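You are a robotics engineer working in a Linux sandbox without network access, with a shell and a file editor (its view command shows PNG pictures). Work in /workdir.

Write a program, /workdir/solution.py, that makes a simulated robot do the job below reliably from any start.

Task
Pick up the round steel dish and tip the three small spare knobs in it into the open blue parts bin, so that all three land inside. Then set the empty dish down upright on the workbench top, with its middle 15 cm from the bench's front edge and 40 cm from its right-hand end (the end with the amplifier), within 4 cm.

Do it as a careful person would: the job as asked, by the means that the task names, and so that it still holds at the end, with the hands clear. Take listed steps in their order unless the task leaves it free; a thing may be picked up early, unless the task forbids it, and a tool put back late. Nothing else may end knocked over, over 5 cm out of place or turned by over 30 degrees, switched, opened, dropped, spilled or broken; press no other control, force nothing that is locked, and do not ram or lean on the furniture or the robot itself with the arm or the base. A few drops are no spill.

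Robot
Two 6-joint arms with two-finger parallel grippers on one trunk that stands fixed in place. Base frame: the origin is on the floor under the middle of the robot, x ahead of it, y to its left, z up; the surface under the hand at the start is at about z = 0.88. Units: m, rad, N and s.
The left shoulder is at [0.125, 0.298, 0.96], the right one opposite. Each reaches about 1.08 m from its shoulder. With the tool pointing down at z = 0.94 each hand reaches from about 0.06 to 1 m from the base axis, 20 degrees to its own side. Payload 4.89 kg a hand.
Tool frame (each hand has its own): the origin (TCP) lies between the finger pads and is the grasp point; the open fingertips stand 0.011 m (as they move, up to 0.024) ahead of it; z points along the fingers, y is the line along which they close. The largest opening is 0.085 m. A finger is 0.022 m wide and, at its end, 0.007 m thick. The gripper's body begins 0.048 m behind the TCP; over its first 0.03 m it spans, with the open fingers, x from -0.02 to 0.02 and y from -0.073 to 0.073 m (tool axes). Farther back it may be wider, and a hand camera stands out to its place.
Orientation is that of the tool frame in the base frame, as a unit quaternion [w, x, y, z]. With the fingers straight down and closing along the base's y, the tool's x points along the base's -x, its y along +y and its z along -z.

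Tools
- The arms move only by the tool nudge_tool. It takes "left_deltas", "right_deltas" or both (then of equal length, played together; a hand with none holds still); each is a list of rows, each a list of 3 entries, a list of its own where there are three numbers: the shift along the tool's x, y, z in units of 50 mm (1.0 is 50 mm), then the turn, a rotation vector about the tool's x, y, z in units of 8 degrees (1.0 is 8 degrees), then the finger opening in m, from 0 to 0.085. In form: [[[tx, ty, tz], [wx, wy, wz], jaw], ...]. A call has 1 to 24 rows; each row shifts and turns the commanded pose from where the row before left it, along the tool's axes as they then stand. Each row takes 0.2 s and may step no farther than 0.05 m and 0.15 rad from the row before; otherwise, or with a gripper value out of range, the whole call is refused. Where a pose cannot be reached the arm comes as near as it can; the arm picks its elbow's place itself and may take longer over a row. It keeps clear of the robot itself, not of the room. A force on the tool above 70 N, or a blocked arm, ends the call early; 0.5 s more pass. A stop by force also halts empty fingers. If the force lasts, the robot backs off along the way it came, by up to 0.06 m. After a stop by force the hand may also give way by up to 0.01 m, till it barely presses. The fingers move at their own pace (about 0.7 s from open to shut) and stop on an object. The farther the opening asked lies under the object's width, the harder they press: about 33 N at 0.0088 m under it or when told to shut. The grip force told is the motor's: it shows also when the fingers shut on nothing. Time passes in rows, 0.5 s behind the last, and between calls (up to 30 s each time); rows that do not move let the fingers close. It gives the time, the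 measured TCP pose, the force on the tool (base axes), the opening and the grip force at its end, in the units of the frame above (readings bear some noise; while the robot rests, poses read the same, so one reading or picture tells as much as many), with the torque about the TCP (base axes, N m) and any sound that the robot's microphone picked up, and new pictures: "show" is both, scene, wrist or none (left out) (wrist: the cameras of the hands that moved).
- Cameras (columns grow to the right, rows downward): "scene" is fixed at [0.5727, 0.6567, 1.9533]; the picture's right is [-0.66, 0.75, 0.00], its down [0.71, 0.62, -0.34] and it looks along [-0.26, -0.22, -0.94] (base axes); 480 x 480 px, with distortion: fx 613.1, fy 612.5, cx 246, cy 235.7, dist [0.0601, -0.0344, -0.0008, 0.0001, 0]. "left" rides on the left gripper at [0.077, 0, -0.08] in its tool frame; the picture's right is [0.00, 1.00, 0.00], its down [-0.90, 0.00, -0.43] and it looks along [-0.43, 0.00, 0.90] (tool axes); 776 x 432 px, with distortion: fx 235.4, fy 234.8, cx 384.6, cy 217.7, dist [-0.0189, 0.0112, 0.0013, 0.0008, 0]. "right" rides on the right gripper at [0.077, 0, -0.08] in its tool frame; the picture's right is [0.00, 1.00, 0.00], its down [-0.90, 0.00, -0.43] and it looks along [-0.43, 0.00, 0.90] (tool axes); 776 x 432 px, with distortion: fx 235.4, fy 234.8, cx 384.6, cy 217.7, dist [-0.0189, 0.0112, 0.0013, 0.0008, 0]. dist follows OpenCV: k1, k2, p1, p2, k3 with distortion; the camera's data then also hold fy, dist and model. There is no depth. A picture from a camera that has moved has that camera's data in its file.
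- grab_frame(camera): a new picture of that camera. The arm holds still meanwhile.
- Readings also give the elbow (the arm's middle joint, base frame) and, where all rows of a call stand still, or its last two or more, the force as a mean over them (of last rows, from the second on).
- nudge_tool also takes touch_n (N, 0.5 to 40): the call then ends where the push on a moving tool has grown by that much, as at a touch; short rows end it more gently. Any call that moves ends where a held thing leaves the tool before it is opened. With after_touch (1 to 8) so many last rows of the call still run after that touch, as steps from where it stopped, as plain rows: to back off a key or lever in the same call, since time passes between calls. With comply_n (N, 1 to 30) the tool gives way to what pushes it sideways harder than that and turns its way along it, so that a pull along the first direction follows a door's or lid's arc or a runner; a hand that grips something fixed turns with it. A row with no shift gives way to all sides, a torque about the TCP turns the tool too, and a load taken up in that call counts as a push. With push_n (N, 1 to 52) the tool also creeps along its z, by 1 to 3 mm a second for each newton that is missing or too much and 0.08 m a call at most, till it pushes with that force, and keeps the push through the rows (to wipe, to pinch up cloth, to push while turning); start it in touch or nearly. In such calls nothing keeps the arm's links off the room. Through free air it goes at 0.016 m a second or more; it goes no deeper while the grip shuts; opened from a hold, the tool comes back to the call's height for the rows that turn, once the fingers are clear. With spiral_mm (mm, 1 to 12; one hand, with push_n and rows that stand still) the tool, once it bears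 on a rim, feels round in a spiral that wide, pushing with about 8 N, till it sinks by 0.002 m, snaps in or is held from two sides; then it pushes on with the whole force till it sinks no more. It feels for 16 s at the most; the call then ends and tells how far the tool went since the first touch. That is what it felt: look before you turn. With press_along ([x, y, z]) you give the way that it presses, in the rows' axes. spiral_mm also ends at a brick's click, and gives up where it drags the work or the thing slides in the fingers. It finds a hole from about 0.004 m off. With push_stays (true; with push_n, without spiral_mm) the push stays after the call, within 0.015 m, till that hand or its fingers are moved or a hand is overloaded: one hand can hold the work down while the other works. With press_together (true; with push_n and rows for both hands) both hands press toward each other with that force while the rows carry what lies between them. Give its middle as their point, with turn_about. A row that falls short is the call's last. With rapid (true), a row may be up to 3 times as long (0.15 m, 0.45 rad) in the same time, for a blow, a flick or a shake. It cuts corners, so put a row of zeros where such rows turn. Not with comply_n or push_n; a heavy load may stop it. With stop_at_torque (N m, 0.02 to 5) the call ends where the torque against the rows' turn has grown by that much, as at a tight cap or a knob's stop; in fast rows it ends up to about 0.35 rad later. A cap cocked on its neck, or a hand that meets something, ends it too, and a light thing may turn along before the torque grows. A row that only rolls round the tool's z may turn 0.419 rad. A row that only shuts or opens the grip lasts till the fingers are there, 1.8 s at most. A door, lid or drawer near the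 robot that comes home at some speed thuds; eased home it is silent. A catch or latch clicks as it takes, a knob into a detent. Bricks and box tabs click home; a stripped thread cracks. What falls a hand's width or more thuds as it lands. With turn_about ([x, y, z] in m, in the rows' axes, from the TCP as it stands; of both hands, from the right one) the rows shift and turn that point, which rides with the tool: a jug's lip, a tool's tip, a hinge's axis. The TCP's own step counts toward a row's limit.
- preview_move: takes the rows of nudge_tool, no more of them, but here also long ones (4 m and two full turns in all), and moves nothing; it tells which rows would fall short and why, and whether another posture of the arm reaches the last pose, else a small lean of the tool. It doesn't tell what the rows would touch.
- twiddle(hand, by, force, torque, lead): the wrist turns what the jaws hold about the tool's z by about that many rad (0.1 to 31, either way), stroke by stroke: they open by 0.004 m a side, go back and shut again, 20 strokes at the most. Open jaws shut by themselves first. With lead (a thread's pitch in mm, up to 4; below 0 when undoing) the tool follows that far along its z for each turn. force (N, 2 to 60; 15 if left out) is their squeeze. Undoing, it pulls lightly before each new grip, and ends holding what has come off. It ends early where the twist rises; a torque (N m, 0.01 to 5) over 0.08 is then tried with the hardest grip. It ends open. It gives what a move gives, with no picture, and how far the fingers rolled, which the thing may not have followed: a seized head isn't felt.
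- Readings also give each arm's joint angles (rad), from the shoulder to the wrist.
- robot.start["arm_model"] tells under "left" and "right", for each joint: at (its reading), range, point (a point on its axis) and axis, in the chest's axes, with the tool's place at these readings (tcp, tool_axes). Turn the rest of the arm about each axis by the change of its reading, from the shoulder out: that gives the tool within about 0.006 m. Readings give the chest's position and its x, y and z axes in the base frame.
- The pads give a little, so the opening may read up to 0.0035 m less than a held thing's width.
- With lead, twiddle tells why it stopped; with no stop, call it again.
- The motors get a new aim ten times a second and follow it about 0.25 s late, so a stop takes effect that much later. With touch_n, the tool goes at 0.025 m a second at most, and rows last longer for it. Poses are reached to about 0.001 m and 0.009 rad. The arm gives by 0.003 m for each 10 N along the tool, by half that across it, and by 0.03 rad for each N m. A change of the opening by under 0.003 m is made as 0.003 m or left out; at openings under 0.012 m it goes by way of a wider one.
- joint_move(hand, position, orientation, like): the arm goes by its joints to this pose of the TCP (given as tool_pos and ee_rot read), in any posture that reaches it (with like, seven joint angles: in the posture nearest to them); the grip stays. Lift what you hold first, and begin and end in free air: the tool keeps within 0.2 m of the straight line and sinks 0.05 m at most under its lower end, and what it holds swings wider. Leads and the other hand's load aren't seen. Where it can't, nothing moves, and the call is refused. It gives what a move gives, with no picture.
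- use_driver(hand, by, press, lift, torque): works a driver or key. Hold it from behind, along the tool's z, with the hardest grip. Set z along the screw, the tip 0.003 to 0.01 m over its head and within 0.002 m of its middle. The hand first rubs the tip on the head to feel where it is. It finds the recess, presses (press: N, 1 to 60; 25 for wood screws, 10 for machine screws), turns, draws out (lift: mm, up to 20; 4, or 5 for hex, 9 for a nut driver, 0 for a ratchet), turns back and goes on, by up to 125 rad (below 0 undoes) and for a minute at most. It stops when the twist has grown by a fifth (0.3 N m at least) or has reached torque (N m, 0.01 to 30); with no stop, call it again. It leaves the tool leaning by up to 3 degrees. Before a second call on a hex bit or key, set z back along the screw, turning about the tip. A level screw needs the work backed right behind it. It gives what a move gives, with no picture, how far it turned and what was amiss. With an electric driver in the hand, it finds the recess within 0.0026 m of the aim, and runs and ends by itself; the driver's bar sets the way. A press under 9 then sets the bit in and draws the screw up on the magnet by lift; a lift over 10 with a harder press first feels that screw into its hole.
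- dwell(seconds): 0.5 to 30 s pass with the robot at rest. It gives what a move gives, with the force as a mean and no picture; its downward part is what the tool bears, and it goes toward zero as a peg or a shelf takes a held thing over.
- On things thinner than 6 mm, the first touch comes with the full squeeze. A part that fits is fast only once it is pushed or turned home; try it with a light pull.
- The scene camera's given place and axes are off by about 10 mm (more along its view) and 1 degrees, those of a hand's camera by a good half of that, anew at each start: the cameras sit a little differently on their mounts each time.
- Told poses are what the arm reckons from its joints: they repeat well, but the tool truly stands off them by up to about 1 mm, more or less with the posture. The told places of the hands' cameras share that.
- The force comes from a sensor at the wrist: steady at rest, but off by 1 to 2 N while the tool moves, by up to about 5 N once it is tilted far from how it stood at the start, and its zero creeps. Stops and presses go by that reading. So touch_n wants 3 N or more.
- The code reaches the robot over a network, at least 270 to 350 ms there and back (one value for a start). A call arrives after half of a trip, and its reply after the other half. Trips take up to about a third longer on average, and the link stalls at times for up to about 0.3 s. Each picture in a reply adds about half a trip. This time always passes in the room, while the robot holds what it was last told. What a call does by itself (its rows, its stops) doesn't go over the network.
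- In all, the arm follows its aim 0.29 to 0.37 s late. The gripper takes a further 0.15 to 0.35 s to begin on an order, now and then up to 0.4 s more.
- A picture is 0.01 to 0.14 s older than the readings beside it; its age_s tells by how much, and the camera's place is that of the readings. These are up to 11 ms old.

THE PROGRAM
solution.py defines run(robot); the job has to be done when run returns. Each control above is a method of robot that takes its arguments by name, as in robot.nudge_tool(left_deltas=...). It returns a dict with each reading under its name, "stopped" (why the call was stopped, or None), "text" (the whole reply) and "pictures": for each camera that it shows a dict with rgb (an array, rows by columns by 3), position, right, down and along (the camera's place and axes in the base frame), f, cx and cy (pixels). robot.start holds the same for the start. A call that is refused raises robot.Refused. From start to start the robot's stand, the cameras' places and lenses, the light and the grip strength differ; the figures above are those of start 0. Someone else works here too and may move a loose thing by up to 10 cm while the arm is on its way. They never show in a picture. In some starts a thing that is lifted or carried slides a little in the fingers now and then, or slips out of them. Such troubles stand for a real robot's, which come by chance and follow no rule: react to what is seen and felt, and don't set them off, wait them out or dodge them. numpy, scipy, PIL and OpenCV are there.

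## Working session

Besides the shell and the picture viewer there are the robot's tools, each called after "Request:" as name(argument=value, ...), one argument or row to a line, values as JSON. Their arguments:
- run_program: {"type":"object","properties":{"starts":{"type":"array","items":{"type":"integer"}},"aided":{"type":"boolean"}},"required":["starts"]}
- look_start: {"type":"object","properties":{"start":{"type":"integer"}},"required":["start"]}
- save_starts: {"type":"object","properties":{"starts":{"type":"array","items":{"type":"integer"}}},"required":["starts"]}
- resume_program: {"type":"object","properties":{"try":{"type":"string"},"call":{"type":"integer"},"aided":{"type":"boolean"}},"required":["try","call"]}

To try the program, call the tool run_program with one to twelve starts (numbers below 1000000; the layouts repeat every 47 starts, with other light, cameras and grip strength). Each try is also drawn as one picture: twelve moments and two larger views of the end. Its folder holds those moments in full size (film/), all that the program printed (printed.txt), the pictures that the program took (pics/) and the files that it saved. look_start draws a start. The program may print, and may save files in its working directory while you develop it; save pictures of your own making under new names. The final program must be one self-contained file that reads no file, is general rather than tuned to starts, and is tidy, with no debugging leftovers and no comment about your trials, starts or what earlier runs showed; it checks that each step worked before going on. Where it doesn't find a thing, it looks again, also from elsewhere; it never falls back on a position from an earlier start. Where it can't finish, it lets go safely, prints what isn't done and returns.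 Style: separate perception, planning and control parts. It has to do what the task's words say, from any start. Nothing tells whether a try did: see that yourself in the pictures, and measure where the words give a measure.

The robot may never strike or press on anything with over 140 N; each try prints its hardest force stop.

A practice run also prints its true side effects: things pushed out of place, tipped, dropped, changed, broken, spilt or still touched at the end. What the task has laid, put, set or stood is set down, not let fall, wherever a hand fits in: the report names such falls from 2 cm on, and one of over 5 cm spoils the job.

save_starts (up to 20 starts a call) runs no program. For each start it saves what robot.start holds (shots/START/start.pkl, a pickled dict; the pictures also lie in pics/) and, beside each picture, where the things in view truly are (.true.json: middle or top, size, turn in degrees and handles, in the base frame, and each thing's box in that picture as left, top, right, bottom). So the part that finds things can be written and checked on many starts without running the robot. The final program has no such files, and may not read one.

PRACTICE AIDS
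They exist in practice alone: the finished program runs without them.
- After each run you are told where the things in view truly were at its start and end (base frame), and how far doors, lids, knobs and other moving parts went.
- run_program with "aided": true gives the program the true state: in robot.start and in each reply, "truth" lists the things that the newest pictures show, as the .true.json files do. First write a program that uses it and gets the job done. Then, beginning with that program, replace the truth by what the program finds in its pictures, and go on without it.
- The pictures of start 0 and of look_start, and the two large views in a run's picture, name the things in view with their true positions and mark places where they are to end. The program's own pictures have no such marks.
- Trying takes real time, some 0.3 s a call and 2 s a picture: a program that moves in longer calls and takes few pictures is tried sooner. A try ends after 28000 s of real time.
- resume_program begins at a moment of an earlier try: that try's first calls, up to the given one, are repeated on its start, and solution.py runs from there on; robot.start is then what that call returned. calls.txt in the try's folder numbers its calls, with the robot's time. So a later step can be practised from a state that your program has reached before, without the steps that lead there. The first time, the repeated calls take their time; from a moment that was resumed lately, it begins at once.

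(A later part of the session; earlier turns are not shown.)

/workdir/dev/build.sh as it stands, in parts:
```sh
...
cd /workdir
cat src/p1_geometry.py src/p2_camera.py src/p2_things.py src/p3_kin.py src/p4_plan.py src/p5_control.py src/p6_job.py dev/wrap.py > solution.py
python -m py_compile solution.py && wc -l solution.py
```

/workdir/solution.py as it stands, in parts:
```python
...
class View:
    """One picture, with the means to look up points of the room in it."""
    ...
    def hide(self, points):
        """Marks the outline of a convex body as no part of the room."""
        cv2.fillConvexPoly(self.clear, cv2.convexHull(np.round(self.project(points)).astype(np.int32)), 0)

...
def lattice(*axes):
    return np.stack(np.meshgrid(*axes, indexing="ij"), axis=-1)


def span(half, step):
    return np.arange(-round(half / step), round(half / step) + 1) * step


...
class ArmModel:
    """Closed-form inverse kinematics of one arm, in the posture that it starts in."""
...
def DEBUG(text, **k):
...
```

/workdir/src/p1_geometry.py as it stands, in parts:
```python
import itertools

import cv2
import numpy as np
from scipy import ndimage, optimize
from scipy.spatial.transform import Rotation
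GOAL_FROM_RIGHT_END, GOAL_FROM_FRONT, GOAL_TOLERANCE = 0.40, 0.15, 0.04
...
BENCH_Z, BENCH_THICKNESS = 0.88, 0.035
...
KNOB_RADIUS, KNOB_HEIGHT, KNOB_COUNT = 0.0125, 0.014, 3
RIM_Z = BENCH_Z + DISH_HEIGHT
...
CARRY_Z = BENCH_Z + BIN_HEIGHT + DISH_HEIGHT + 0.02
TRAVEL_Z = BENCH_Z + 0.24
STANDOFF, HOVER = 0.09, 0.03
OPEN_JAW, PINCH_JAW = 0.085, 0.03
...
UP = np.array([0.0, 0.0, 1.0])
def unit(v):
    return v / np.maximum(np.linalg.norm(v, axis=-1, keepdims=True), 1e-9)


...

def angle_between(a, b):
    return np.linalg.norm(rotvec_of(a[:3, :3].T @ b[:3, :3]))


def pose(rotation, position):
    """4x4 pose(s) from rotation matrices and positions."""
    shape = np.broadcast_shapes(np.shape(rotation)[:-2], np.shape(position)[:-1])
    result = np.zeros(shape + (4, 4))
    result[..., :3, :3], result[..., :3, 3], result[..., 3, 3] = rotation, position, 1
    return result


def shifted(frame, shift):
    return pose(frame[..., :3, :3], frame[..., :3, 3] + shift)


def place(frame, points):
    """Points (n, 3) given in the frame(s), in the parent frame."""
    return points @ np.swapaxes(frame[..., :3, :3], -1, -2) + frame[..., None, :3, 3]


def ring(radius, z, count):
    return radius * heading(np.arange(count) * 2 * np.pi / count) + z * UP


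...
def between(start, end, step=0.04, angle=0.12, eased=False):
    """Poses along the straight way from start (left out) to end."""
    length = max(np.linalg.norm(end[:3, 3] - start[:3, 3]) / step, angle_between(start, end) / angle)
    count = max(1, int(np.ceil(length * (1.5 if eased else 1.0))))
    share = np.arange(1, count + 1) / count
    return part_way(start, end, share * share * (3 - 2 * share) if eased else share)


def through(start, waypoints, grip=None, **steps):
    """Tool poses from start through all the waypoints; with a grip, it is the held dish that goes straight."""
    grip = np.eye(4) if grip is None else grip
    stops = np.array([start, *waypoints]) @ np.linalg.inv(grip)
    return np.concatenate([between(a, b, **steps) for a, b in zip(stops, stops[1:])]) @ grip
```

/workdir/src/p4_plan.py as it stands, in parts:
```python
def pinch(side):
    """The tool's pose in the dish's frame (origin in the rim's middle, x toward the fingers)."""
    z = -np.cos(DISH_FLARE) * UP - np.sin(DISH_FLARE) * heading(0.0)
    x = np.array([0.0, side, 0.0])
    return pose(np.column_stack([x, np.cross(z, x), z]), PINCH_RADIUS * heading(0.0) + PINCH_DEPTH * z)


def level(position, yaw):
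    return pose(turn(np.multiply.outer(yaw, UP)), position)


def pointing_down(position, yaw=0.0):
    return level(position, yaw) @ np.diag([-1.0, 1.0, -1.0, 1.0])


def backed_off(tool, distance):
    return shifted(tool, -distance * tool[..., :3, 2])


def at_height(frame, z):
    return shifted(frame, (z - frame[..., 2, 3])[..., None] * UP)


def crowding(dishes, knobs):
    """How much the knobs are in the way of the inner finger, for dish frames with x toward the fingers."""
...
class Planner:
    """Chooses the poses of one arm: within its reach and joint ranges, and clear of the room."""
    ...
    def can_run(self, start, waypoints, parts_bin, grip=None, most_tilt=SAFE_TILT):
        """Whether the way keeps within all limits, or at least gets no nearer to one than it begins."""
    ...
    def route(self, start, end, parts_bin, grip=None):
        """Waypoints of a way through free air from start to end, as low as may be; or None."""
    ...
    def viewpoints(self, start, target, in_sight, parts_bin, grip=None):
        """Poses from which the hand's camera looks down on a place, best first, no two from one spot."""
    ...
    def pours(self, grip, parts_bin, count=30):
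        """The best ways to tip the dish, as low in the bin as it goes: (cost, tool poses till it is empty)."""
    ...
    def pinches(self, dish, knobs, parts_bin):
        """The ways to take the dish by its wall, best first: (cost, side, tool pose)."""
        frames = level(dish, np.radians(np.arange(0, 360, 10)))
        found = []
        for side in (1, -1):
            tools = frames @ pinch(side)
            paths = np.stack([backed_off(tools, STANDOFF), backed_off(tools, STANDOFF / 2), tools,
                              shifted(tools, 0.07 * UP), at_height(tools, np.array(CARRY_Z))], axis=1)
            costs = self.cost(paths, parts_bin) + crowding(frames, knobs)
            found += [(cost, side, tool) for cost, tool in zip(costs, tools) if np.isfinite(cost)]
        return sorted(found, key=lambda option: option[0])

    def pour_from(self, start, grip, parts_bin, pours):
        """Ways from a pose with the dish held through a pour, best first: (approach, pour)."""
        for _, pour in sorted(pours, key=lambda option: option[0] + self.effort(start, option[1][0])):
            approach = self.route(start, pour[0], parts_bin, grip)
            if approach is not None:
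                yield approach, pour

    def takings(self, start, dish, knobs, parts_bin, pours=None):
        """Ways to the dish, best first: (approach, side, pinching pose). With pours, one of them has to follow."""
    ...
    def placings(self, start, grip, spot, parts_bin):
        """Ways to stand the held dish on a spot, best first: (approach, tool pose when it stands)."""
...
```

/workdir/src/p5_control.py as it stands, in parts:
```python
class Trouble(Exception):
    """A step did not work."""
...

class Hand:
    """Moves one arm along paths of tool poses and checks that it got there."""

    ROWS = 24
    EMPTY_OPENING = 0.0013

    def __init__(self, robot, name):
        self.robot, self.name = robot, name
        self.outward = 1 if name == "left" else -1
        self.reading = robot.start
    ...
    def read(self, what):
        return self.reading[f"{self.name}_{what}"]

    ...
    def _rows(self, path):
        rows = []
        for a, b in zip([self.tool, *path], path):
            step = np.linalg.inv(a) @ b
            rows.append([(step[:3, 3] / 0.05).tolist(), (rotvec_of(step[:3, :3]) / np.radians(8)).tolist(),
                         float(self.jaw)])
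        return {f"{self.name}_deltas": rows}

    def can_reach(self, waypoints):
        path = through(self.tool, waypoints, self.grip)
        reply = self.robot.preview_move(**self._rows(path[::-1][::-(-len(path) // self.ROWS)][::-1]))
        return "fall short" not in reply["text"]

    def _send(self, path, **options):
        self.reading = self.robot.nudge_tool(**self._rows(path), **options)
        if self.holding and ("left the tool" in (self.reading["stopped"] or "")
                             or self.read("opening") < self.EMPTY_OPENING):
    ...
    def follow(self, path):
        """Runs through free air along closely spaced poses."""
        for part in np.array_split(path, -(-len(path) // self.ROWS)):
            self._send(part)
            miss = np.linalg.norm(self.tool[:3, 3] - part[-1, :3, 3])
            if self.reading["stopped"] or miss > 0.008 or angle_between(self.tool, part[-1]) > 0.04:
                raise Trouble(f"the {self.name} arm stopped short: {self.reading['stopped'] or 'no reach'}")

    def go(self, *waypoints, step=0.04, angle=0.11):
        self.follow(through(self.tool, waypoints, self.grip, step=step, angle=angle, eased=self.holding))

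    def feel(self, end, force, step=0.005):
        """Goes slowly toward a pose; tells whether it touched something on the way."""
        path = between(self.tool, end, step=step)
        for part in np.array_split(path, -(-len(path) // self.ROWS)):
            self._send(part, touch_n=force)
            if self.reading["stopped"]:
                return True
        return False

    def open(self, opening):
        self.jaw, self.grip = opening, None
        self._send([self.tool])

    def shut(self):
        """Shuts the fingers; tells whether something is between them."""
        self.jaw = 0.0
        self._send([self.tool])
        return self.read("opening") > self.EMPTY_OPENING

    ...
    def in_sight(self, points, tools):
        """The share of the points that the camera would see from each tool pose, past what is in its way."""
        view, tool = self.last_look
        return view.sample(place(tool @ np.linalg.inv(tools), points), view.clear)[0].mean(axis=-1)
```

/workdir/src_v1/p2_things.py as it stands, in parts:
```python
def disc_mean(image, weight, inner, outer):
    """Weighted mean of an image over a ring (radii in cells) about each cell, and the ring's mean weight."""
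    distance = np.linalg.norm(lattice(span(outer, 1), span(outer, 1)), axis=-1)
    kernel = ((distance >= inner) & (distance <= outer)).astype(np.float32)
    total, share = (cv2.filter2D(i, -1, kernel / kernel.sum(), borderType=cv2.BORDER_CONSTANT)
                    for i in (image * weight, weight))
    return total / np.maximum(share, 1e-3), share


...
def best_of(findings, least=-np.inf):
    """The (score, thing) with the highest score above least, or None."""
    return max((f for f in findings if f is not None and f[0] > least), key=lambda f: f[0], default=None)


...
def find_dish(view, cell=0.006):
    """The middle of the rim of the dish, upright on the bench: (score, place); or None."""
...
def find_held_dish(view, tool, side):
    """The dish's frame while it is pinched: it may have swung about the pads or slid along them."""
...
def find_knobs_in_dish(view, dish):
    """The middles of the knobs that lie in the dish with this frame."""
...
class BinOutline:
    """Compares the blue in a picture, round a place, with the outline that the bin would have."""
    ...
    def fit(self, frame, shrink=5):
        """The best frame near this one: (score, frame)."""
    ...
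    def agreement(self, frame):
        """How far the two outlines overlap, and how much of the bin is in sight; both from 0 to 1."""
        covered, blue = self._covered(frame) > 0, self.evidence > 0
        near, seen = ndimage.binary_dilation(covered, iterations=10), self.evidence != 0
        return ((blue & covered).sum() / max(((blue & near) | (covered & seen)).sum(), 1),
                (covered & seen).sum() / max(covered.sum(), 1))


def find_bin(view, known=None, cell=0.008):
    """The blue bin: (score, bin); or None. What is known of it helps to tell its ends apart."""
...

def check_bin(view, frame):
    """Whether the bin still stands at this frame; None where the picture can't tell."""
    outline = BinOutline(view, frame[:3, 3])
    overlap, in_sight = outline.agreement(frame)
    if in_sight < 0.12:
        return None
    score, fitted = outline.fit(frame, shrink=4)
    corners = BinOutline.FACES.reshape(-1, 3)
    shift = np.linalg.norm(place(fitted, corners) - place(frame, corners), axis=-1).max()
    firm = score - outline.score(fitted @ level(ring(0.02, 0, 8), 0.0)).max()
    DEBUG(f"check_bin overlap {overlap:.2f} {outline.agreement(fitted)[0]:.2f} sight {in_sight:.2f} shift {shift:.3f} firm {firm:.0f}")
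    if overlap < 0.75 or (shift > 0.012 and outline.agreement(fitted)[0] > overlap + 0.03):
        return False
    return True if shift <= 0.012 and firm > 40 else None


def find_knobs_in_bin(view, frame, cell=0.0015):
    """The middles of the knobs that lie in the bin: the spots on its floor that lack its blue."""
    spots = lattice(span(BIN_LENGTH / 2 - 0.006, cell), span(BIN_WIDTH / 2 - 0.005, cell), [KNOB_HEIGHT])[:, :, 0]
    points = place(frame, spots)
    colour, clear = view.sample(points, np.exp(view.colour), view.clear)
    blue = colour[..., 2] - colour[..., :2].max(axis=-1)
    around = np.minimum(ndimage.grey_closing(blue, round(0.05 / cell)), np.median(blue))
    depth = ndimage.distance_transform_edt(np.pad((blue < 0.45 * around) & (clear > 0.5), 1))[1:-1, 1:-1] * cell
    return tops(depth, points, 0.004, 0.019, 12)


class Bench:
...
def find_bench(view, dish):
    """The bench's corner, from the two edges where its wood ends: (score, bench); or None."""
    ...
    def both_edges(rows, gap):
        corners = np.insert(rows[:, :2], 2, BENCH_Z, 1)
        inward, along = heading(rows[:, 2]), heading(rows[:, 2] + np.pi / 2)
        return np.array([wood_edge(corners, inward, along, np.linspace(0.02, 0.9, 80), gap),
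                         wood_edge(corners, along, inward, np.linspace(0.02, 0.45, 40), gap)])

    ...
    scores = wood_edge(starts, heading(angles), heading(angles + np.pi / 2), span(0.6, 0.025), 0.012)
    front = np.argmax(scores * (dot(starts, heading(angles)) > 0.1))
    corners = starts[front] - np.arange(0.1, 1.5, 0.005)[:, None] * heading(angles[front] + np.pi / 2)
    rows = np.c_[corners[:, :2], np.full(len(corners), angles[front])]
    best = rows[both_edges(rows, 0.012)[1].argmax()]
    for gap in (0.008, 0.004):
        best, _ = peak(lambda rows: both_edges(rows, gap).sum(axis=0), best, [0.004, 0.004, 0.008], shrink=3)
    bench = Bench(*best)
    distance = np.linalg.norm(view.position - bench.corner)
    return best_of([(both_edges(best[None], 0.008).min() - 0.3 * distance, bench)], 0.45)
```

```bash
cd /workdir; python - <<'E'
p='src/p2_things.py'; s=open(p).read()
a=s.index('def check_bin('); b=s.index('def find_knobs_in_bin(')
s=s[:a]+'''def bin_has_moved(view, frame, least_in_sight):
    """Whether the picture, where it shows enough of the place, speaks against a bin at this frame."""
    outline = BinOutline(view, frame[:3, 3])
    if outline.agreement(frame)[1] < least_in_sight:
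        return False
    _, fitted = outline.fit(frame, shrink=4)
    corners = BinOutline.FACES.reshape(-1, 3)
    shift = np.linalg.norm(place(fitted, corners) - place(frame, corners), axis=-1).max()
    DEBUG(f"check_bin overlap {outline.agreement(fitted)[0]:.2f} sight {outline.agreement(frame)[1]:.2f} shift {shift:.3f}")
    return shift > 0.014 or outline.agreement(fitted)[0] < 0.75


'''+s[b:]
open(p,'w').write(s)

p='src/p5_control.py'; s=open(p).read()
s=s.replace('''class Hand:
''','''class Slid(Trouble):
    """The dish hangs too far out of the fingers to be tipped."""


class Hand:
''',1)
s=s.replace('''        reply = self.robot.preview_move(**self._rows(path[::-1][::-(-len(path) // self.ROWS)][::-1]))
        return "fall short" not in reply["text"]

    def _send(self, path, **options):
        self.reading = self.robot.nudge_tool(**self._rows(path), **options)
''','''        samples = [part[-1] for part in np.array_split(path, min(len(path), self.ROWS))]
        try:
            return "fall short" not in self.robot.preview_move(**self._rows(samples))["text"]
        except self.robot.Refused:
            return False

    def _calls(self, path):
        return np.array_split(path, int(np.ceil(len(path) / self.ROWS)))

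    def _send(self, path, **options):
        try:
            self.reading = self.robot.nudge_tool(**self._rows(path), **options)
        except self.robot.Refused as refusal:
            raise Trouble(f"a move was refused: {refusal}") from refusal
''')
s=s.replace("for part in np.array_split(path, -(-len(path) // self.ROWS)):\n            self._send(part)","for part in self._calls(path):\n            self._send(part)")
s=s.replace('''        path = between(self.tool, end, step=step)
        for part in np.array_split(path, -(-len(path) // self.ROWS)):
''','''        for part in self._calls(between(self.tool, end, step=step)):
''')
open(p,'w').write(s)
p='src/p1_geometry.py'; s=open(p).read()
s=s.replace("import itertools\n","import contextlib\nimport itertools\n").replace("from scipy import ndimage, optimize","from scipy import ndimage")
open(p,'w').write(s)
E
cat > src/p6_job.py <<'E'


class Job:
    """The steps of the task, each checked before the next, and what is known so far."""

    ATTEMPTS = 12
    MOST_SLIDE, REGRIPS = 0.01, 2
    PARKING = np.array([0.40, 0.45, 1.30])
    LOOKOUTS = [((0.40, 0.45, 1.32), 0.0), ((0.60, 0.22, 1.32), 0.0), ((0.45, 0.60, 1.32), 0.6)]

    def __init__(self, robot):
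        self.robot = robot
        self.hands = {name: Hand(robot, name) for name in ("left", "right")}
        self.hand = self.planner = self.bench = self.goal = self.bin = self.pours = None
        self.dish, self.dish_seen, self.knobs = None, False, []
        self.side = self.knobs_wanted = None
        self.regrips = 0
        self.emptied = self.placed = self.counted = False

    # Looking

    def scene(self):
        return View(self.robot.grab_frame(camera="scene")["pictures"]["scene"])

    def views_of_room(self):
        """The first pictures, then new ones from other places high up: (hand cameras', scene camera's)."""
        pictures = self.robot.start["pictures"]
        yield [hand.look(pictures[name]) for name, hand in self.hands.items()], View(pictures["scene"])
        for position, yaw in self.LOOKOUTS:
            for hand in self.hands.values():
                lookout = pointing_down(np.multiply(position, [1, hand.outward, 1]), yaw * hand.outward)
                if hand.can_reach([lookout]):
                    hand.go(lookout)
            yield [hand.look() for hand in self.hands.values()], self.scene()

    def survey(self):
        """Finds the dish, the bin and the bench's corner, picks the working arm and parks the other."""
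        dish = parts_bin = bench = None
        for close, wide in self.views_of_room():
            dish = best_of([dish, *map(find_dish, close)], 0.55) or find_dish(wide)
            parts_bin = best_of([parts_bin, *map(find_bin, close)], 0.9) or find_bin(wide)
            if dish:
                bench = best_of([bench, *(find_bench(view, dish[1]) for view in close)])
            if dish and parts_bin and bench:
                break
        else:
            raise Trouble("the dish, the bin and the bench's corner aren't all found")
        self.dish, self.dish_seen, self.bin, self.bench = dish[1], True, parts_bin[1], bench[1]
        self.goal = self.bench.spot(GOAL_FROM_RIGHT_END, GOAL_FROM_FRONT)
        self.hand, idle = sorted(self.hands.values(), key=lambda hand: -hand.outward * self.bin.frame[1, 3])
        self.planner = Planner(ArmModel(self.robot.start, self.hand.name), self.bench)
        idle.go(pointing_down(self.PARKING * [1, idle.outward, 1]))

    def look(self):
        """A picture from the working hand. A held dish is measured in it, and masked."""
        view = self.hand.look()
        if self.hand.holding:
            found = find_held_dish(view, self.hand.tool, self.side)
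            if found is None:
                raise Trouble("the dish isn't seen in the fingers")
            self.hand.grip = np.linalg.inv(found[1]) @ self.hand.tool
            self.knobs = find_knobs_in_dish(view, found[1])
            view.hide(place(found[1], 1.05 * Planner.DISH_SKIN))
        return view

    def views_of(self, points):
        """Pictures of a place from above, each from another spot."""
        tools = self.planner.viewpoints(self.hand.tool, points.mean(axis=0),
                                        lambda poses: self.hand.in_sight(points, poses), self.bin, self.hand.grip)
        for tool in itertools.islice(tools, 3):
            way = self.planner.route(self.hand.tool, tool, self.bin, self.hand.grip)
            if way is not None and self.hand.can_reach(way):
                self.hand.go(*way)
                yield self.look()

    def views_of_bin(self):
        return self.views_of(place(self.bin.frame, 1.1 * BinOutline.FACES.reshape(-1, 3)))

    def locate_bin(self):
        """Measures the bin and its contents from above; tells whether it stands where it was thought to."""
        before = self.bin
        for _ in range(3):
            for view in self.views_of_bin():
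                last, found = self.bin, find_bin(view, self.bin)
                rough = found or find_bin(self.scene(), self.bin)
                if rough is not None:
                    self.bin, self.pours = rough[1], None
                    if found and found[0] > 0.85:
                        self.bin.contents = find_knobs_in_bin(view, self.bin.frame)
                        DEBUG(f"bin {found[0]:.2f} lead {self.bin.lead:.0f}", bin=self.bin)
                        return distance(before.frame, self.bin.frame) < 0.01
                    if distance(last.frame, self.bin.frame) > 0.04:
                        break
        raise Trouble("the bin isn't found")

    def locate_dish(self):
        """Finds the standing dish anew, beginning where it was last."""
        for _ in range(2):
            for view in self.views_of(self.dish + ring(0.15, 0, 16)):
                if self.note_dish(view):
                    return
                found = find_dish(self.scene())
                if found is not None and np.linalg.norm(found[1] - self.dish) > 0.05:
                    self.dish = found[1]
                    break
        raise Trouble("the dish isn't found upright on the bench")

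    def note_dish(self, view):
        found = find_dish(view)
        self.dish_seen = found is not None
        if self.dish_seen:
            self.dish, self.knobs = found[1], find_knobs_in_dish(view, level(found[1], 0.0))
            DEBUG(f"dish {found[0]:.2f} knobs {len(self.knobs)}", dish=self.dish)
        return self.dish_seen

    def dish_at_goal(self):
        return np.linalg.norm((self.dish - self.goal)[:2]) < GOAL_TOLERANCE / 3

    def all_knobs_in_bin(self):
        self.hand.jaw = OPEN_JAW
        for view in self.views_of_bin():
            found = find_bin(view, self.bin)
            DEBUG(f"count {found and len(find_knobs_in_bin(view, found[1].frame))} of {self.knobs_wanted}", knobs=1)
            if found is not None and len(find_knobs_in_bin(view, found[1].frame)) >= self.knobs_wanted:
                return True
        return False

    def check_hold(self):
        """Asks for a new grip where the dish has slid out so far that tipping it is unsafe."""
        slide = distance(self.hand.grip, pinch(self.side))
        if slide > self.MOST_SLIDE and not self.emptied and self.regrips < self.REGRIPS:
            self.regrips += 1
            raise Slid(f"the dish has slid {1000 * slide:.0f} mm in the fingers")

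    # Handling

    def first_reachable(self, options, waypoints, what):
        for option in itertools.islice(options, 12):
            if self.hand.can_reach(waypoints(option)):
                return option
        raise Trouble(f"no way is found to {what}")

    def reach_over_dish(self, obstacles):
        """Brings the open fingers in line with the dish's wall; gives the pinching pose."""
        bin_sure = False
        for _ in range(6):
            if not self.dish_seen:
                self.locate_dish()
            if self.pours is None and not self.emptied:
                self.pours = {side: self.planner.pours(pinch(side), self.bin) for side in (1, -1)}
            options = self.planner.takings(self.hand.tool, self.dish, [*self.knobs, *obstacles], self.bin,
                                           None if self.emptied else self.pours)
            approach, self.side, tool = self.first_reachable(options, lambda o: [*o[0], o[2]], "the dish")
            self.hand.jaw = PINCH_JAW
            self.hand.go(*approach)
            view, expected = self.look(), self.dish
            self.note_dish(view)
            if not bin_sure and bin_has_moved(view, self.bin.frame, 0.12):
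                bin_sure = self.locate_bin()
            elif self.dish_seen and np.linalg.norm(self.dish - expected) < 0.015:
                tool = shifted(tool, self.dish - expected)
                if crowding(tool @ np.linalg.inv(pinch(self.side)), self.knobs) < 2:
                    return tool
        raise Trouble("the fingers can't be brought to the dish")

    def pick_up(self):
        obstacles = []
        for _ in range(4):
            tool = self.reach_over_dish(obstacles)
            self.hand.go(backed_off(tool, 0.04), step=0.025)
            if self.hand.feel(tool, 5):
                obstacles.append(tool[:3, 3] + 0.015 * unit(self.dish - tool[:3, 3]))
            elif self.hand.shut():
                self.hand.grip, self.placed = pinch(self.side), False
                self.hand.go(shifted(tool, HOVER * UP), step=0.01)
                self.look()
                DEBUG("held", grip=self.hand.grip)
                return self.check_hold()
            self.let_go()
        raise Trouble("the dish can't be gripped")

    def let_go(self):
        self.hand.open(PINCH_JAW)
        self.hand.go(backed_off(self.hand.tool, STANDOFF), step=0.03)

    def reach_over_bin(self):
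        """Carries the dish to where the tipping begins; gives the tool's poses through the tipping."""
        bin_sure = False
        for _ in range(4):
            grip = self.hand.grip
            options = self.planner.pour_from(self.hand.tool, grip, self.bin, self.planner.pours(grip, self.bin))
            approach, tipping = self.first_reachable(options, lambda o: [*o[0], *o[1]], "tip the dish")
            self.hand.go(*approach, step=0.035)
            view = self.look()
            tipping = tipping @ np.linalg.inv(grip) @ self.hand.grip
            DEBUG("stage", grip=self.hand.grip, pour=(tipping, self.hand.grip, self.bin))
            self.check_hold()
            if not bin_sure and bin_has_moved(view, self.bin.frame, 0.03):
                bin_sure = self.locate_bin()
            elif (self.planner.can_run(self.hand.tool, tipping, self.bin, self.hand.grip, most_tilt=np.pi)
                  and self.hand.can_reach(tipping)):
                return tipping
        raise Trouble("the dish can't be brought over the bin")

    def tip_out(self):
        """Tips the dish in the bin, slowly where the knobs leave it; once more if one is seen to stay."""
        brink = np.searchsorted(Planner.TILTS, Planner.BRINK) + 1
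        for _ in range(2):
            tipping = self.reach_over_bin()
            self.hand.follow(through(self.hand.tool, tipping[:brink], step=0.015, angle=0.09))
            self.hand.follow(through(self.hand.tool, tipping[brink:], step=0.01, angle=0.04))
            self.emptied = True
            self.hand.follow(through(self.hand.tool, tipping[-2::-1], step=0.02, angle=0.11))
            self.look()
            DEBUG(f"poured, knobs {len(self.knobs)}", grip=self.hand.grip, knobs=1)
            if not self.knobs:
                return

    def set_down(self, spot):
        """Stands the held dish on a spot, lowering it by feel, lets go and looks where it stands."""
        grip = self.hand.grip
        options = self.planner.placings(self.hand.tool, grip, spot, self.bin)
        approach, standing = self.first_reachable(options, lambda o: [*o[0], o[1]], "stand the dish")
        self.hand.go(*approach, step=0.035)
        self.look()
        DEBUG("hover", grip=self.hand.grip)
        standing = standing @ np.linalg.inv(grip) @ self.hand.grip
        self.hand.go(shifted(standing, 0.025 * UP))
        touched = self.hand.feel(shifted(standing, -0.025 * UP), 4)
        self.look()
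        DEBUG("down %.4f" % ((self.hand.tool @ np.linalg.inv(self.hand.grip))[2, 3] - RIM_Z), grip=self.hand.grip)
        if not touched or (self.hand.tool @ np.linalg.inv(self.hand.grip))[2, 3] > RIM_Z + 0.012:
            raise Trouble("the dish doesn't meet the bench top")
        self.dish, self.dish_seen = np.append(spot[:2], RIM_Z), False
        self.let_go()
        if not self.note_dish(self.look()):
            self.locate_dish()

    def back_out(self, trouble):
        """Gets clear after a step that didn't work, so that it can be tried anew."""
        if isinstance(trouble, Slid):
            return self.set_down(self.dish)
        if isinstance(trouble, Dropped):
            self.dish, self.dish_seen = np.append(trouble.frame[:2, 3], RIM_Z), False
            self.hand.open(OPEN_JAW)
        higher = at_height(self.hand.tool, min(self.hand.tool[2, 3] + 0.04, max(self.hand.tool[2, 3], TRAVEL_Z)))
        if self.hand.can_reach([higher]):
            self.hand.go(higher)
        self.look()

    def advance(self):
        """Does the steps that are still to do; tells whether there is nothing more to try."""
        if self.knobs_wanted is None:
            self.locate_bin()
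            self.knobs_wanted = len(self.bin.contents) + KNOB_COUNT
        if not self.placed or not self.emptied:
            if not self.hand.holding:
                self.pick_up()
            if not self.emptied:
                self.tip_out()
            self.set_down(self.goal)
            self.placed = self.dish_at_goal()
        if self.placed:
            self.counted = self.all_knobs_in_bin()
            self.emptied = self.counted or not self.knobs
        return self.placed and self.emptied

    def carry_out(self):
        self.survey()
        trouble = None
        for _ in range(self.ATTEMPTS):
            try:
                if trouble is not None:
                    self.back_out(trouble)
                    trouble = None
                if self.advance():
                    return
            except Trouble as caught:
                print(f"Trouble: {caught}.")
                trouble = caught

    def let_go_safely(self):
        """Stands a dish that is still held on the bench: where it came from, at its goal, or right below."""
        for spot in (self.dish, self.goal):
            with contextlib.suppress(Trouble):
                if self.hand.holding:
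                    self.set_down(spot)
        with contextlib.suppress(Trouble):
            if self.hand.holding and self.hand.feel(at_height(self.hand.tool, BENCH_Z), 6):
                self.let_go()


def run(robot):
    job = Job(robot)
    try:
        job.carry_out()
    except Trouble as trouble:
        print(f"Trouble: {trouble}.")
    if job.hand is not None:
        job.let_go_safely()
    if not job.counted:
        print("Not done: the three knobs are not all seen in the bin.")
    if not job.placed:
        print("Not done: the empty dish is not seen standing at its place on the bench.")
    if job.counted and job.placed:
        print("Done: the three knobs are in the bin and the empty dish stands at its place.")
E
python - <<'E'
p='/workdir/src/p1_geometry.py'; s=open(p).read()
s=s.replace('''def angle_between(a, b):''','''def distance(a, b):
    return np.linalg.norm(a[:3, 3] - b[:3, 3])


def angle_between(a, b):''')
s=s.replace("max(np.linalg.norm(end[:3, 3] - start[:3, 3]) / step,","max(distance(start, end) / step,")
open(p,'w').write(s)
p='/workdir/src/p4_plan.py'; s=open(p).read()
s=s.replace('''def backed_off(tool, distance):
    return shifted(tool, -distance * tool[..., :3, 2])''','''def backed_off(tool, length):
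    return shifted(tool, -length * tool[..., :3, 2])''')
s=s.replace("    return shifted(frame, (z - frame[..., 2, 3])[..., None] * UP)","    return shifted(frame, np.multiply.outer(z - frame[..., 2, 3], UP))").replace("at_height(tools, np.array(CARRY_Z))","at_height(tools, CARRY_Z)")
open(p,'w').write(s)
p='/workdir/src/p2_things.py'; s=open(p).read()
s=s.replace('''    distance = np.linalg.norm(lattice(span(outer, 1), span(outer, 1)), axis=-1)
    kernel = ((distance >= inner) & (distance <= outer)).astype(np.float32)''','''    radius = np.linalg.norm(lattice(span(outer, 1), span(outer, 1)), axis=-1)
    kernel = ((radius >= inner) & (radius <= outer)).astype(np.float32)''')
s=s.replace('''    distance = np.linalg.norm(view.position - bench.corner)
    return best_of([(both_edges(best[None], 0.008).min() - 0.3 * distance, bench)], 0.45)''','''    away = np.linalg.norm(view.position - bench.corner)
    return best_of([(both_edges(best[None], 0.008).min() - 0.3 * away, bench)], 0.45)''')
open(p,'w').write(s)
p='/workdir/src/p5_control.py'; s=open(p).read()
s=s.replace('''            miss = np.linalg.norm(self.tool[:3, 3] - part[-1, :3, 3])
            if self.reading["stopped"] or miss > 0.008 or angle_between(self.tool, part[-1]) > 0.04:''','''            if (self.reading["stopped"] or distance(self.tool, part[-1]) > 0.008
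                    or angle_between(self.tool, part[-1]) > 0.04):''')
open(p,'w').write(s)
E
dev/build.sh; python -m pyflakes solution.py 2>&1 | head
```

```text
1271 solution.py
python3.13: No module named pyflakes
```

Request:
run_program(
  starts=[15,5,6,21,22,23,24,25,26,27,28,29],
  aided=true,
)

```text
start 15: the program ran to its end; ended at 66 s after 32 calls; force stops 0; side effects: none; picture: runs/012_start15/film.png
truly, at the start (base frame, m): steel parts dish middle [0.44, 0.45, 0.901], turned -90.0 degrees; knob bin middle [0.45, 0.7, 0.942], turned 0.0 degrees; white spare knob middle [0.44, 0.475, 0.901], turned -90.0 degrees; black spare knob middle [0.46, 0.43, 0.901], turned -90.0 degrees; cream spare knob middle [0.42, 0.43, 0.901], turned -90.0 degrees; workbench top top [0.735, 0.56, 0.88], turned -90.0 degrees
truly, at the end (base frame, m): steel parts dish middle [0.434, 0.226, 0.901], turned -90.0 degrees; knob bin middle [0.45, 0.7, 0.942], turned 0.0 degrees; white spare knob middle [0.434, 0.771, 0.895], turned -144.0 degrees; black spare knob middle [0.437, 0.796, 0.891], turned -60.0 degrees; cream spare knob middle [0.399, 0.716, 0.891], turned 154.0 degrees; workbench top top [0.735, 0.56, 0.88], turned -90.0 degrees; brown spare knob middle [0.45, 0.67, 0.891], turned -90.0 degrees; gold spare knob middle [0.457, 0.752, 0.891], turned -95.0 degrees; wire offcut middle [0.682, 0.79, 0.882], turned -50.0 degrees; green nine-volt battery middle [0.691, 0.578, 0.888], turned -75.0 degrees; desoldering wick middle [0.642, 0.914, 0.884], turned -20.0 degrees
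truly, parts that move: battery test key slides from 0 (shut) to 2 (open) mm: -0 at the start, -0 to -0 on the way, -0 at the end; second bench drawer slides from 0 (shut) to 360 (open) mm: 0 at the start, 0 to 0 on the way, 0 at the end
Done: the three knobs are in the bin and the empty dish stands at its place.

start 5: the program ran to its end; ended at 74 s after 33 calls; force stops 0; side effects: none; picture: runs/012_start5/film.png
truly, at the start (base frame, m): steel parts dish middle [0.44, 0.45, 0.901], turned -90.0 degrees; knob bin middle [0.45, 0.7, 0.942], turned 0.0 degrees; white spare knob middle [0.44, 0.475, 0.901], turned -90.0 degrees; black spare knob middle [0.46, 0.43, 0.901], turned -90.0 degrees; cream spare knob middle [0.42, 0.43, 0.901], turned -90.0 degrees; workbench top top [0.735, 0.56, 0.88], turned -90.0 degrees
truly, at the end (base frame, m): steel parts dish middle [0.434, 0.219, 0.901], turned 2.0 degrees; knob bin middle [0.45, 0.7, 0.942], turned 0.0 degrees; white spare knob middle [0.434, 0.757, 0.891], turned -17.0 degrees; black spare knob middle [0.428, 0.686, 0.895], turned 175.0 degrees; cream spare knob middle [0.415, 0.741, 0.895], turned 32.0 degrees; workbench top top [0.735, 0.56, 0.88], turned -90.0 degrees; brown spare knob middle [0.451, 0.669, 0.891], turned -90.0 degrees; gold spare knob middle [0.456, 0.752, 0.891], turned -89.0 degrees; blue plectrum middle [0.61, 0.809, 0.881], turned 10.0 degrees; red plectrum middle [0.614, 0.845, 0.881], turned -60.0 degrees; wire offcut middle [0.682, 0.79, 0.882], turned -50.0 degrees; green nine-volt battery middle [0.691, 0.578, 0.888], turned -75.0 degrees; desoldering wick middle [0.642, 0.914, 0.884], turned -20.0 degrees
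truly, parts that move: battery test key slides from 0 (shut) to 2 (open) mm: -0 at the start, -0 to -0 on the way, -0 at the end
Done: the three knobs are in the bin and the empty dish stands at its place.

start 6: the program ran to its end; ended at 122 s after 69 calls; force stops 0; side effects: none; picture: runs/012_start6/film.png
truly, at the start (base frame, m): steel parts dish middle [0.771, 0.007, 0.901], turned -135.0 degrees; knob bin middle [0.955, 0.177, 0.942], turned -45.0 degrees; white spare knob middle [0.788, 0.025, 0.901], turned -135.0 degrees; black spare knob middle [0.771, -0.021, 0.901], turned -135.0 degrees; cream spare knob middle [0.742, 0.007, 0.901], turned -135.0 degrees; workbench top top [1.057, -0.124, 0.88], turned -135.0 degrees
truly, at the end (base frame, m): steel parts dish middle [0.607, -0.155, 0.907], turned -89.0 degrees; knob bin middle [0.954, 0.177, 0.942], turned -45.0 degrees; black spare knob middle [0.919, 0.189, 0.891], turned 22.0 degrees; cream spare knob middle [0.856, 0.148, 0.891], turned 44.0 degrees; workbench top top [1.057, -0.124, 0.88], turned -135.0 degrees; brown spare knob middle [0.933, 0.156, 0.891], turned -135.0 degrees; gold spare knob middle [0.99, 0.213, 0.891], turned -135.0 degrees; blue plectrum middle [1.145, 0.141, 0.881], turned -35.0 degrees; green nine-volt battery middle [1.039, -0.079, 0.888], turned -120.0 degrees; red plectrum middle [1.173, 0.164, 0.881], turned -105.0 degrees; wire offcut middle [1.182, 0.077, 0.882], turned -95.0 degrees; desoldering wick middle [1.241, 0.193, 0.884], turned -65.0 degrees
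truly, parts that move: second bench drawer slides from 0 (shut) to 360 (open) mm: 0 at the start, 0 to 0 on the way, 0 at the end; battery test key slides from 0 (shut) to 2 (open) mm: -0 at the start, -0 to -0 on the way, -0 at the end
Trouble: the dish slipped out of the fingers.
Trouble: the dish doesn't meet the bench top.
Not done: the three knobs are not all seen in the bin.

start 21: the program ran to its end; ended at 96 s after 42 calls; force stops 0; side effects: none; picture: runs/012_start21/film.png
truly, at the start (base frame, m): steel parts dish middle [0.771, 0.007, 0.901], turned -135.0 degrees; knob bin middle [0.955, 0.177, 0.942], turned -45.0 degrees; white spare knob middle [0.788, 0.025, 0.901], turned -135.0 degrees; black spare knob middle [0.771, -0.021, 0.901], turned -135.0 degrees; cream spare knob middle [0.742, 0.007, 0.901], turned -135.0 degrees; workbench top top [1.057, -0.124, 0.88], turned -135.0 degrees
truly, at the end (base frame, m): steel parts dish middle [0.616, -0.16, 0.901], turned -145.0 degrees; knob bin middle [0.955, 0.177, 0.942], turned -45.0 degrees; white spare knob middle [0.963, 0.234, 0.895], turned 137.0 degrees; black spare knob middle [0.866, 0.142, 0.891], turned 83.0 degrees; cream spare knob middle [0.917, 0.17, 0.891], turned 52.0 degrees; workbench top top [1.057, -0.124, 0.88], turned -135.0 degrees; gold spare knob middle [0.991, 0.212, 0.891], turned -136.0 degrees; brown spare knob middle [0.935, 0.153, 0.891], turned -135.0 degrees; blue plectrum middle [1.145, 0.141, 0.881], turned -35.0 degrees; red plectrum middle [1.173, 0.163, 0.881], turned -105.0 degrees; wire offcut middle [1.182, 0.077, 0.882], turned -95.0 degrees; desoldering wick middle [1.241, 0.193, 0.884], turned -65.0 degrees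; green nine-volt battery middle [1.039, -0.079, 0.888], turned -120.0 degrees; battery test key middle [1.15, -0.083, 0.909], slid to -0.0 (shut 0.0, open 0.002); guitar lead plug middle [1.288, 0.135, 0.887], turned -44.0 degrees; red hookup wire middle [1.317, 0.292, 0.908], turned -135.0 degrees
truly, parts that move: battery test key slides from 0 (shut) to 2 (open) mm: -0 at the start, -0 to -0 on the way, -0 at the end
Done: the three knobs are in the bin and the empty dish stands at its place.

start 22: the program ran to its end; ended at 76 s after 34 calls; force stops 0; side effects: none; picture: runs/012_start22/film.png
truly, at the start (base frame, m): steel parts dish middle [0.735, 0.042, 0.901], turned -135.0 degrees; knob bin middle [0.919, 0.212, 0.942], turned -45.0 degrees; white spare knob middle [0.753, 0.06, 0.901], turned -135.0 degrees; black spare knob middle [0.735, 0.014, 0.901], turned -135.0 degrees; cream spare knob middle [0.707, 0.042, 0.901], turned -135.0 degrees; workbench top top [1.022, -0.088, 0.88], turned -135.0 degrees
truly, at the end (base frame, m): steel parts dish middle [0.573, -0.118, 0.901], turned -135.0 degrees; knob bin middle [0.919, 0.212, 0.942], turned -45.0 degrees; white spare knob middle [0.857, 0.21, 0.891], turned 16.0 degrees; black spare knob middle [0.822, 0.174, 0.891], turned -56.0 degrees; cream spare knob middle [0.877, 0.178, 0.891], turned -65.0 degrees; workbench top top [1.022, -0.088, 0.88], turned -135.0 degrees; gold spare knob middle [0.955, 0.247, 0.891], turned -135.0 degrees; brown spare knob middle [0.903, 0.191, 0.891], turned -135.0 degrees; blue plectrum middle [1.109, 0.176, 0.881], turned -35.0 degrees; red plectrum middle [1.138, 0.199, 0.881], turned -105.0 degrees; wire offcut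 middle [1.147, 0.112, 0.882], turned -95.0 degrees; desoldering wick middle [1.206, 0.228, 0.884], turned -65.0 degrees; green nine-volt battery middle [1.003, -0.044, 0.888], turned -120.0 degrees; battery test key middle [1.115, -0.047, 0.909], slid to -0.0 (shut 0.0, open 0.002); red hookup wire middle [1.282, 0.327, 0.908], turned -135.0 degrees; battery tester middle [1.153, -0.035, 0.893], turned -135.0 degrees
truly, parts that move: battery test key slides from 0 (shut) to 2 (open) mm: -0 at the start, -0 to -0 on the way, -0 at the end; second bench drawer slides from 0 (shut) to 360 (open) mm: 0 at the start, 0 to 0 on the way, 0 at the end
Done: the three knobs are in the bin and the empty dish stands at its place.

start 23: the program ran to its end; ended at 72 s after 33 calls; force stops 0; side effects: none; picture: runs/012_start23/film.png
truly, at the start (base frame, m): steel parts dish middle [0.44, 0.5, 0.901], turned -90.0 degrees; knob bin middle [0.45, 0.75, 0.942], turned 0.0 degrees; white spare knob middle [0.44, 0.525, 0.901], turned -90.0 degrees; black spare knob middle [0.46, 0.48, 0.901], turned -90.0 degrees; cream spare knob middle [0.42, 0.48, 0.901], turned -90.0 degrees; workbench top top [0.735, 0.61, 0.88], turned -90.0 degrees
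truly, at the end (base frame, m): steel parts dish middle [0.442, 0.281, 0.901], turned -90.0 degrees; knob bin middle [0.45, 0.75, 0.942], turned 0.0 degrees; white spare knob middle [0.428, 0.72, 0.895], turned 55.0 degrees; black spare knob middle [0.482, 0.775, 0.891], turned -70.0 degrees; cream spare knob middle [0.493, 0.737, 0.891], turned 149.0 degrees; workbench top top [0.735, 0.61, 0.88], turned -90.0 degrees; brown spare knob middle [0.451, 0.72, 0.891], turned -89.0 degrees; gold spare knob middle [0.45, 0.8, 0.891], turned -90.0 degrees; blue plectrum middle [0.61, 0.859, 0.881], turned 10.0 degrees; red plectrum middle [0.614, 0.895, 0.881], turned -60.0 degrees; wire offcut middle [0.682, 0.84, 0.882], turned -50.0 degrees; green nine-volt battery middle [0.691, 0.628, 0.888], turned -75.0 degrees; desoldering wick middle [0.642, 0.964, 0.884], turned -20.0 degrees
truly, parts that move: battery test key slides from 0 (shut) to 2 (open) mm: -0 at the start, -0 to -0 on the way, -0 at the end; second bench drawer slides from 0 (shut) to 360 (open) mm: 0 at the start, 0 to 0 on the way, 0 at the end
Done: the three knobs are in the bin and the empty dish stands at its place.

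start 24: the program ran to its end; ended at 73 s after 34 calls; force stops 0; side effects: none; picture: runs/012_start24/film.png
truly, at the start (base frame, m): steel parts dish middle [0.7, 0.007, 0.901], turned -135.0 degrees; knob bin middle [0.884, 0.177, 0.942], turned -45.0 degrees; white spare knob middle [0.718, 0.025, 0.901], turned -135.0 degrees; black spare knob middle [0.7, -0.021, 0.901], turned -135.0 degrees; cream spare knob middle [0.672, 0.007, 0.901], turned -135.0 degrees; workbench top top [0.986, -0.124, 0.88], turned -135.0 degrees
truly, at the end (base frame, m): steel parts dish middle [0.549, -0.148, 0.901], turned -136.0 degrees; knob bin middle [0.884, 0.177, 0.942], turned -45.0 degrees; white spare knob middle [0.845, 0.218, 0.891], turned -75.0 degrees; black spare knob middle [0.87, 0.177, 0.891], turned 124.0 degrees; cream spare knob middle [0.838, 0.093, 0.895], turned 114.0 degrees; gold spare knob middle [0.919, 0.212, 0.891], turned -135.0 degrees; brown spare knob middle [0.862, 0.15, 0.891], turned -136.0 degrees; blue plectrum middle [1.074, 0.141, 0.881], turned -35.0 degrees; red plectrum middle [1.102, 0.164, 0.881], turned -105.0 degrees; wire offcut middle [1.112, 0.077, 0.882], turned -95.0 degrees; desoldering wick middle [1.171, 0.193, 0.884], turned -65.0 degrees; green nine-volt battery middle [0.968, -0.079, 0.888], turned -120.0 degrees; guitar lead plug middle [1.217, 0.135, 0.887], turned -44.0 degrees; red hookup wire middle [1.246, 0.292, 0.908], turned -135.0 degrees; battery test key middle [1.08, -0.083, 0.909], slid to -0.0 (shut 0.0, open 0.002)
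truly, parts that move: second bench drawer slides from 0 (shut) to 360 (open) mm: 0 at the start, 0 to 0 on the way, 0 at the end; battery test key slides from 0 (shut) to 2 (open) mm: -0 at the start, -0 to -0 on the way, -0 at the end
Done: the three knobs are in the bin and the empty dish stands at its place.

start 25: the program ran to its end; ended at 74 s after 34 calls; force stops 0; side effects: none; picture: runs/012_start25/film.png
truly, at the start (base frame, m): steel parts dish middle [0.735, 0.042, 0.901], turned -135.0 degrees; knob bin middle [0.919, 0.212, 0.942], turned -45.0 degrees; white spare knob middle [0.753, 0.06, 0.901], turned -135.0 degrees; black spare knob middle [0.735, 0.014, 0.901], turned -135.0 degrees; cream spare knob middle [0.707, 0.042, 0.901], turned -135.0 degrees; workbench top top [1.022, -0.088, 0.88], turned -135.0 degrees
truly, at the end (base frame, m): steel parts dish middle [0.576, -0.116, 0.901], turned -134.0 degrees; knob bin middle [0.919, 0.212, 0.942], turned -45.0 degrees; white spare knob middle [0.898, 0.264, 0.895], turned 95.0 degrees; black spare knob middle [0.958, 0.219, 0.891], turned 22.0 degrees; cream spare knob middle [0.922, 0.231, 0.891], turned -21.0 degrees; workbench top top [1.022, -0.088, 0.88], turned -135.0 degrees; gold spare knob middle [0.955, 0.249, 0.891], turned -135.0 degrees; brown spare knob middle [0.898, 0.191, 0.891], turned -135.0 degrees; blue plectrum middle [1.109, 0.176, 0.881], turned -35.0 degrees; red plectrum middle [1.138, 0.199, 0.881], turned -105.0 degrees; desoldering wick middle [1.206, 0.228, 0.884], turned -65.0 degrees; green nine-volt battery middle [1.003, -0.044, 0.888], turned -120.0 degrees; battery test key middle [1.115, -0.047, 0.909], slid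 to -0.0 (shut 0.0, open 0.002); red hookup wire middle [1.282, 0.327, 0.908], turned -135.0 degrees; battery tester middle [1.153, -0.035, 0.893], turned -135.0 degrees
truly, parts that move: battery test key slides from 0 (shut) to 2 (open) mm: -0 at the start, -0 to -0 on the way, -0 at the end; second bench drawer slides from 0 (shut) to 360 (open) mm: 0 at the start, 0 to 0 on the way, 0 at the end
Done: the three knobs are in the bin and the empty dish stands at its place.

start 26: the program ran to its end; ended at 74 s after 33 calls; force stops 0; side effects: none; picture: runs/012_start26/film.png
truly, at the start (base frame, m): steel parts dish middle [0.44, 0.5, 0.901], turned -90.0 degrees; knob bin middle [0.45, 0.75, 0.942], turned 0.0 degrees; white spare knob middle [0.44, 0.525, 0.901], turned -90.0 degrees; black spare knob middle [0.46, 0.48, 0.901], turned -90.0 degrees; cream spare knob middle [0.42, 0.48, 0.901], turned -90.0 degrees; workbench top top [0.735, 0.61, 0.88], turned -90.0 degrees
truly, at the end (base frame, m): steel parts dish middle [0.434, 0.275, 0.901], turned 10.0 degrees; knob bin middle [0.45, 0.75, 0.942], turned 0.0 degrees; white spare knob middle [0.402, 0.802, 0.891], turned 15.0 degrees; black spare knob middle [0.416, 0.742, 0.891], turned 27.0 degrees; cream spare knob middle [0.42, 0.809, 0.895], turned 131.0 degrees; workbench top top [0.735, 0.61, 0.88], turned -90.0 degrees; brown spare knob middle [0.45, 0.72, 0.891], turned -90.0 degrees; gold spare knob middle [0.45, 0.8, 0.891], turned -90.0 degrees; blue plectrum middle [0.61, 0.859, 0.881], turned 10.0 degrees; red plectrum middle [0.614, 0.895, 0.881], turned -60.0 degrees; wire offcut middle [0.682, 0.84, 0.882], turned -50.0 degrees; green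 nine-volt battery middle [0.69, 0.629, 0.888], turned -75.0 degrees; desoldering wick middle [0.641, 0.964, 0.884], turned -20.0 degrees
truly, parts that move: battery test key slides from 0 (shut) to 2 (open) mm: -0 at the start, -0 to -0 on the way, -0 at the end
Done: the three knobs are in the bin and the empty dish stands at its place.

start 27: the program ran to its end; ended at 98 s after 50 calls; force stops 0; side effects: none; picture: runs/012_start27/film.png
truly, at the start (base frame, m): steel parts dish middle [0.7, 0.007, 0.901], turned -135.0 degrees; knob bin middle [0.884, 0.177, 0.942], turned -45.0 degrees; white spare knob middle [0.718, 0.025, 0.901], turned -135.0 degrees; black spare knob middle [0.7, -0.021, 0.901], turned -135.0 degrees; cream spare knob middle [0.672, 0.007, 0.901], turned -135.0 degrees; workbench top top [0.986, -0.124, 0.88], turned -135.0 degrees
truly, at the end (base frame, m): steel parts dish middle [0.542, -0.144, 0.901], turned -130.0 degrees; knob bin middle [0.884, 0.177, 0.942], turned -45.0 degrees; white spare knob middle [0.856, 0.201, 0.891], turned 125.0 degrees; black spare knob middle [0.872, 0.247, 0.895], turned 131.0 degrees; cream spare knob middle [0.78, 0.143, 0.895], turned -118.0 degrees; workbench top top [0.986, -0.124, 0.88], turned -135.0 degrees; gold spare knob middle [0.919, 0.212, 0.891], turned -135.0 degrees; brown spare knob middle [0.867, 0.148, 0.891], turned -133.0 degrees; blue plectrum middle [1.074, 0.141, 0.881], turned -35.0 degrees; red plectrum middle [1.102, 0.164, 0.881], turned -105.0 degrees; wire offcut middle [1.112, 0.077, 0.882], turned -95.0 degrees; desoldering wick middle [1.171, 0.193, 0.884], turned -65.0 degrees; green nine-volt battery middle [0.968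, -0.079, 0.888], turned -120.0 degrees; battery test key middle [1.08, -0.083, 0.909], slid to -0.0 (shut 0.0, open 0.002); red hookup wire middle [1.246, 0.292, 0.908], turned -135.0 degrees; battery tester middle [1.117, -0.07, 0.893], turned -135.0 degrees
truly, parts that move: battery test key slides from 0 (shut) to 2 (open) mm: -0 at the start, -0 to -0 on the way, -0 at the end; second bench drawer slides from 0 (shut) to 360 (open) mm: 0 at the start, 0 to 0 on the way, 0 at the end
Trouble: the dish slipped out of the fingers.
Done: the three knobs are in the bin and the empty dish stands at its place.

start 28: the program ran to its end; ended at 75 s after 34 calls; force stops 0; side effects: none; picture: runs/012_start28/film.png
truly, at the start (base frame, m): steel parts dish middle [0.735, 0.043, 0.901], turned -135.0 degrees; knob bin middle [0.919, 0.212, 0.942], turned -45.0 degrees; white spare knob middle [0.753, 0.06, 0.901], turned -135.0 degrees; black spare knob middle [0.735, 0.014, 0.901], turned -135.0 degrees; cream spare knob middle [0.707, 0.043, 0.901], turned -135.0 degrees; workbench top top [1.022, -0.088, 0.88], turned -135.0 degrees
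truly, at the end (base frame, m): steel parts dish middle [0.573, -0.119, 0.901], turned -133.0 degrees; knob bin middle [0.919, 0.212, 0.942], turned -45.0 degrees; white spare knob middle [0.864, 0.236, 0.895], turned -73.0 degrees; black spare knob middle [0.862, 0.16, 0.891], turned -92.0 degrees; cream spare knob middle [0.867, 0.127, 0.895], turned -155.0 degrees; workbench top top [1.022, -0.088, 0.88], turned -135.0 degrees; gold spare knob middle [0.955, 0.248, 0.891], turned -135.0 degrees; brown spare knob middle [0.898, 0.191, 0.891], turned -135.0 degrees; blue plectrum middle [1.109, 0.177, 0.881], turned -35.0 degrees; red plectrum middle [1.138, 0.199, 0.881], turned -105.0 degrees; wire offcut middle [1.147, 0.112, 0.882], turned -95.0 degrees; desoldering wick middle [1.206, 0.228, 0.884], turned -65.0 degrees; green nine-volt battery middle [1.003, -0.044, 0.888], turned -120.0 degrees; battery test key middle [1.115, -0.047, 0.909], slid to -0.0 (shut 0.0, open 0.002); red hookup wire middle [1.282, 0.328, 0.908], turned -135.0 degrees; battery tester middle [1.153, -0.035, 0.893], turned -135.0 degrees
truly, parts that move: battery test key slides from 0 (shut) to 2 (open) mm: -0 at the start, -0 to -0 on the way, -0 at the end; second bench drawer slides from 0 (shut) to 360 (open) mm: 0 at the start, 0 to 0 on the way, 0 at the end
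Done: the three knobs are in the bin and the empty dish stands at its place.

start 29: the program ran to its end; ended at 68 s after 32 calls; force stops 0; side effects: none; picture: runs/012_start29/film.png
truly, at the start (base frame, m): steel parts dish middle [0.44, 0.5, 0.901], turned -90.0 degrees; knob bin middle [0.45, 0.75, 0.942], turned 0.0 degrees; white spare knob middle [0.44, 0.525, 0.901], turned -90.0 degrees; black spare knob middle [0.46, 0.48, 0.901], turned -90.0 degrees; cream spare knob middle [0.42, 0.48, 0.901], turned -90.0 degrees; workbench top top [0.735, 0.61, 0.88], turned -90.0 degrees
truly, at the end (base frame, m): steel parts dish middle [0.44, 0.276, 0.901], turned -79.0 degrees; knob bin middle [0.45, 0.75, 0.942], turned 0.0 degrees; white spare knob middle [0.422, 0.764, 0.891], turned -97.0 degrees; black spare knob middle [0.392, 0.791, 0.895], turned -175.0 degrees; cream spare knob middle [0.438, 0.695, 0.891], turned 168.0 degrees; workbench top top [0.735, 0.61, 0.88], turned -90.0 degrees; brown spare knob middle [0.454, 0.716, 0.891], turned -90.0 degrees; gold spare knob middle [0.45, 0.8, 0.891], turned -90.0 degrees; blue plectrum middle [0.61, 0.859, 0.881], turned 10.0 degrees; red plectrum middle [0.614, 0.895, 0.881], turned -60.0 degrees; wire offcut middle [0.682, 0.84, 0.882], turned -50.0 degrees; desoldering wick middle [0.642, 0.964, 0.884], turned -20.0 degrees; green nine-volt battery middle [0.691, 0.628, 0.888], turned -75.0 degrees
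truly, parts that move: battery test key slides from 0 (shut) to 2 (open) mm: -0 at the start, -0 to -0 on the way, -0 at the end
Done: the three knobs are in the bin and the empty dish stands at its place.
```

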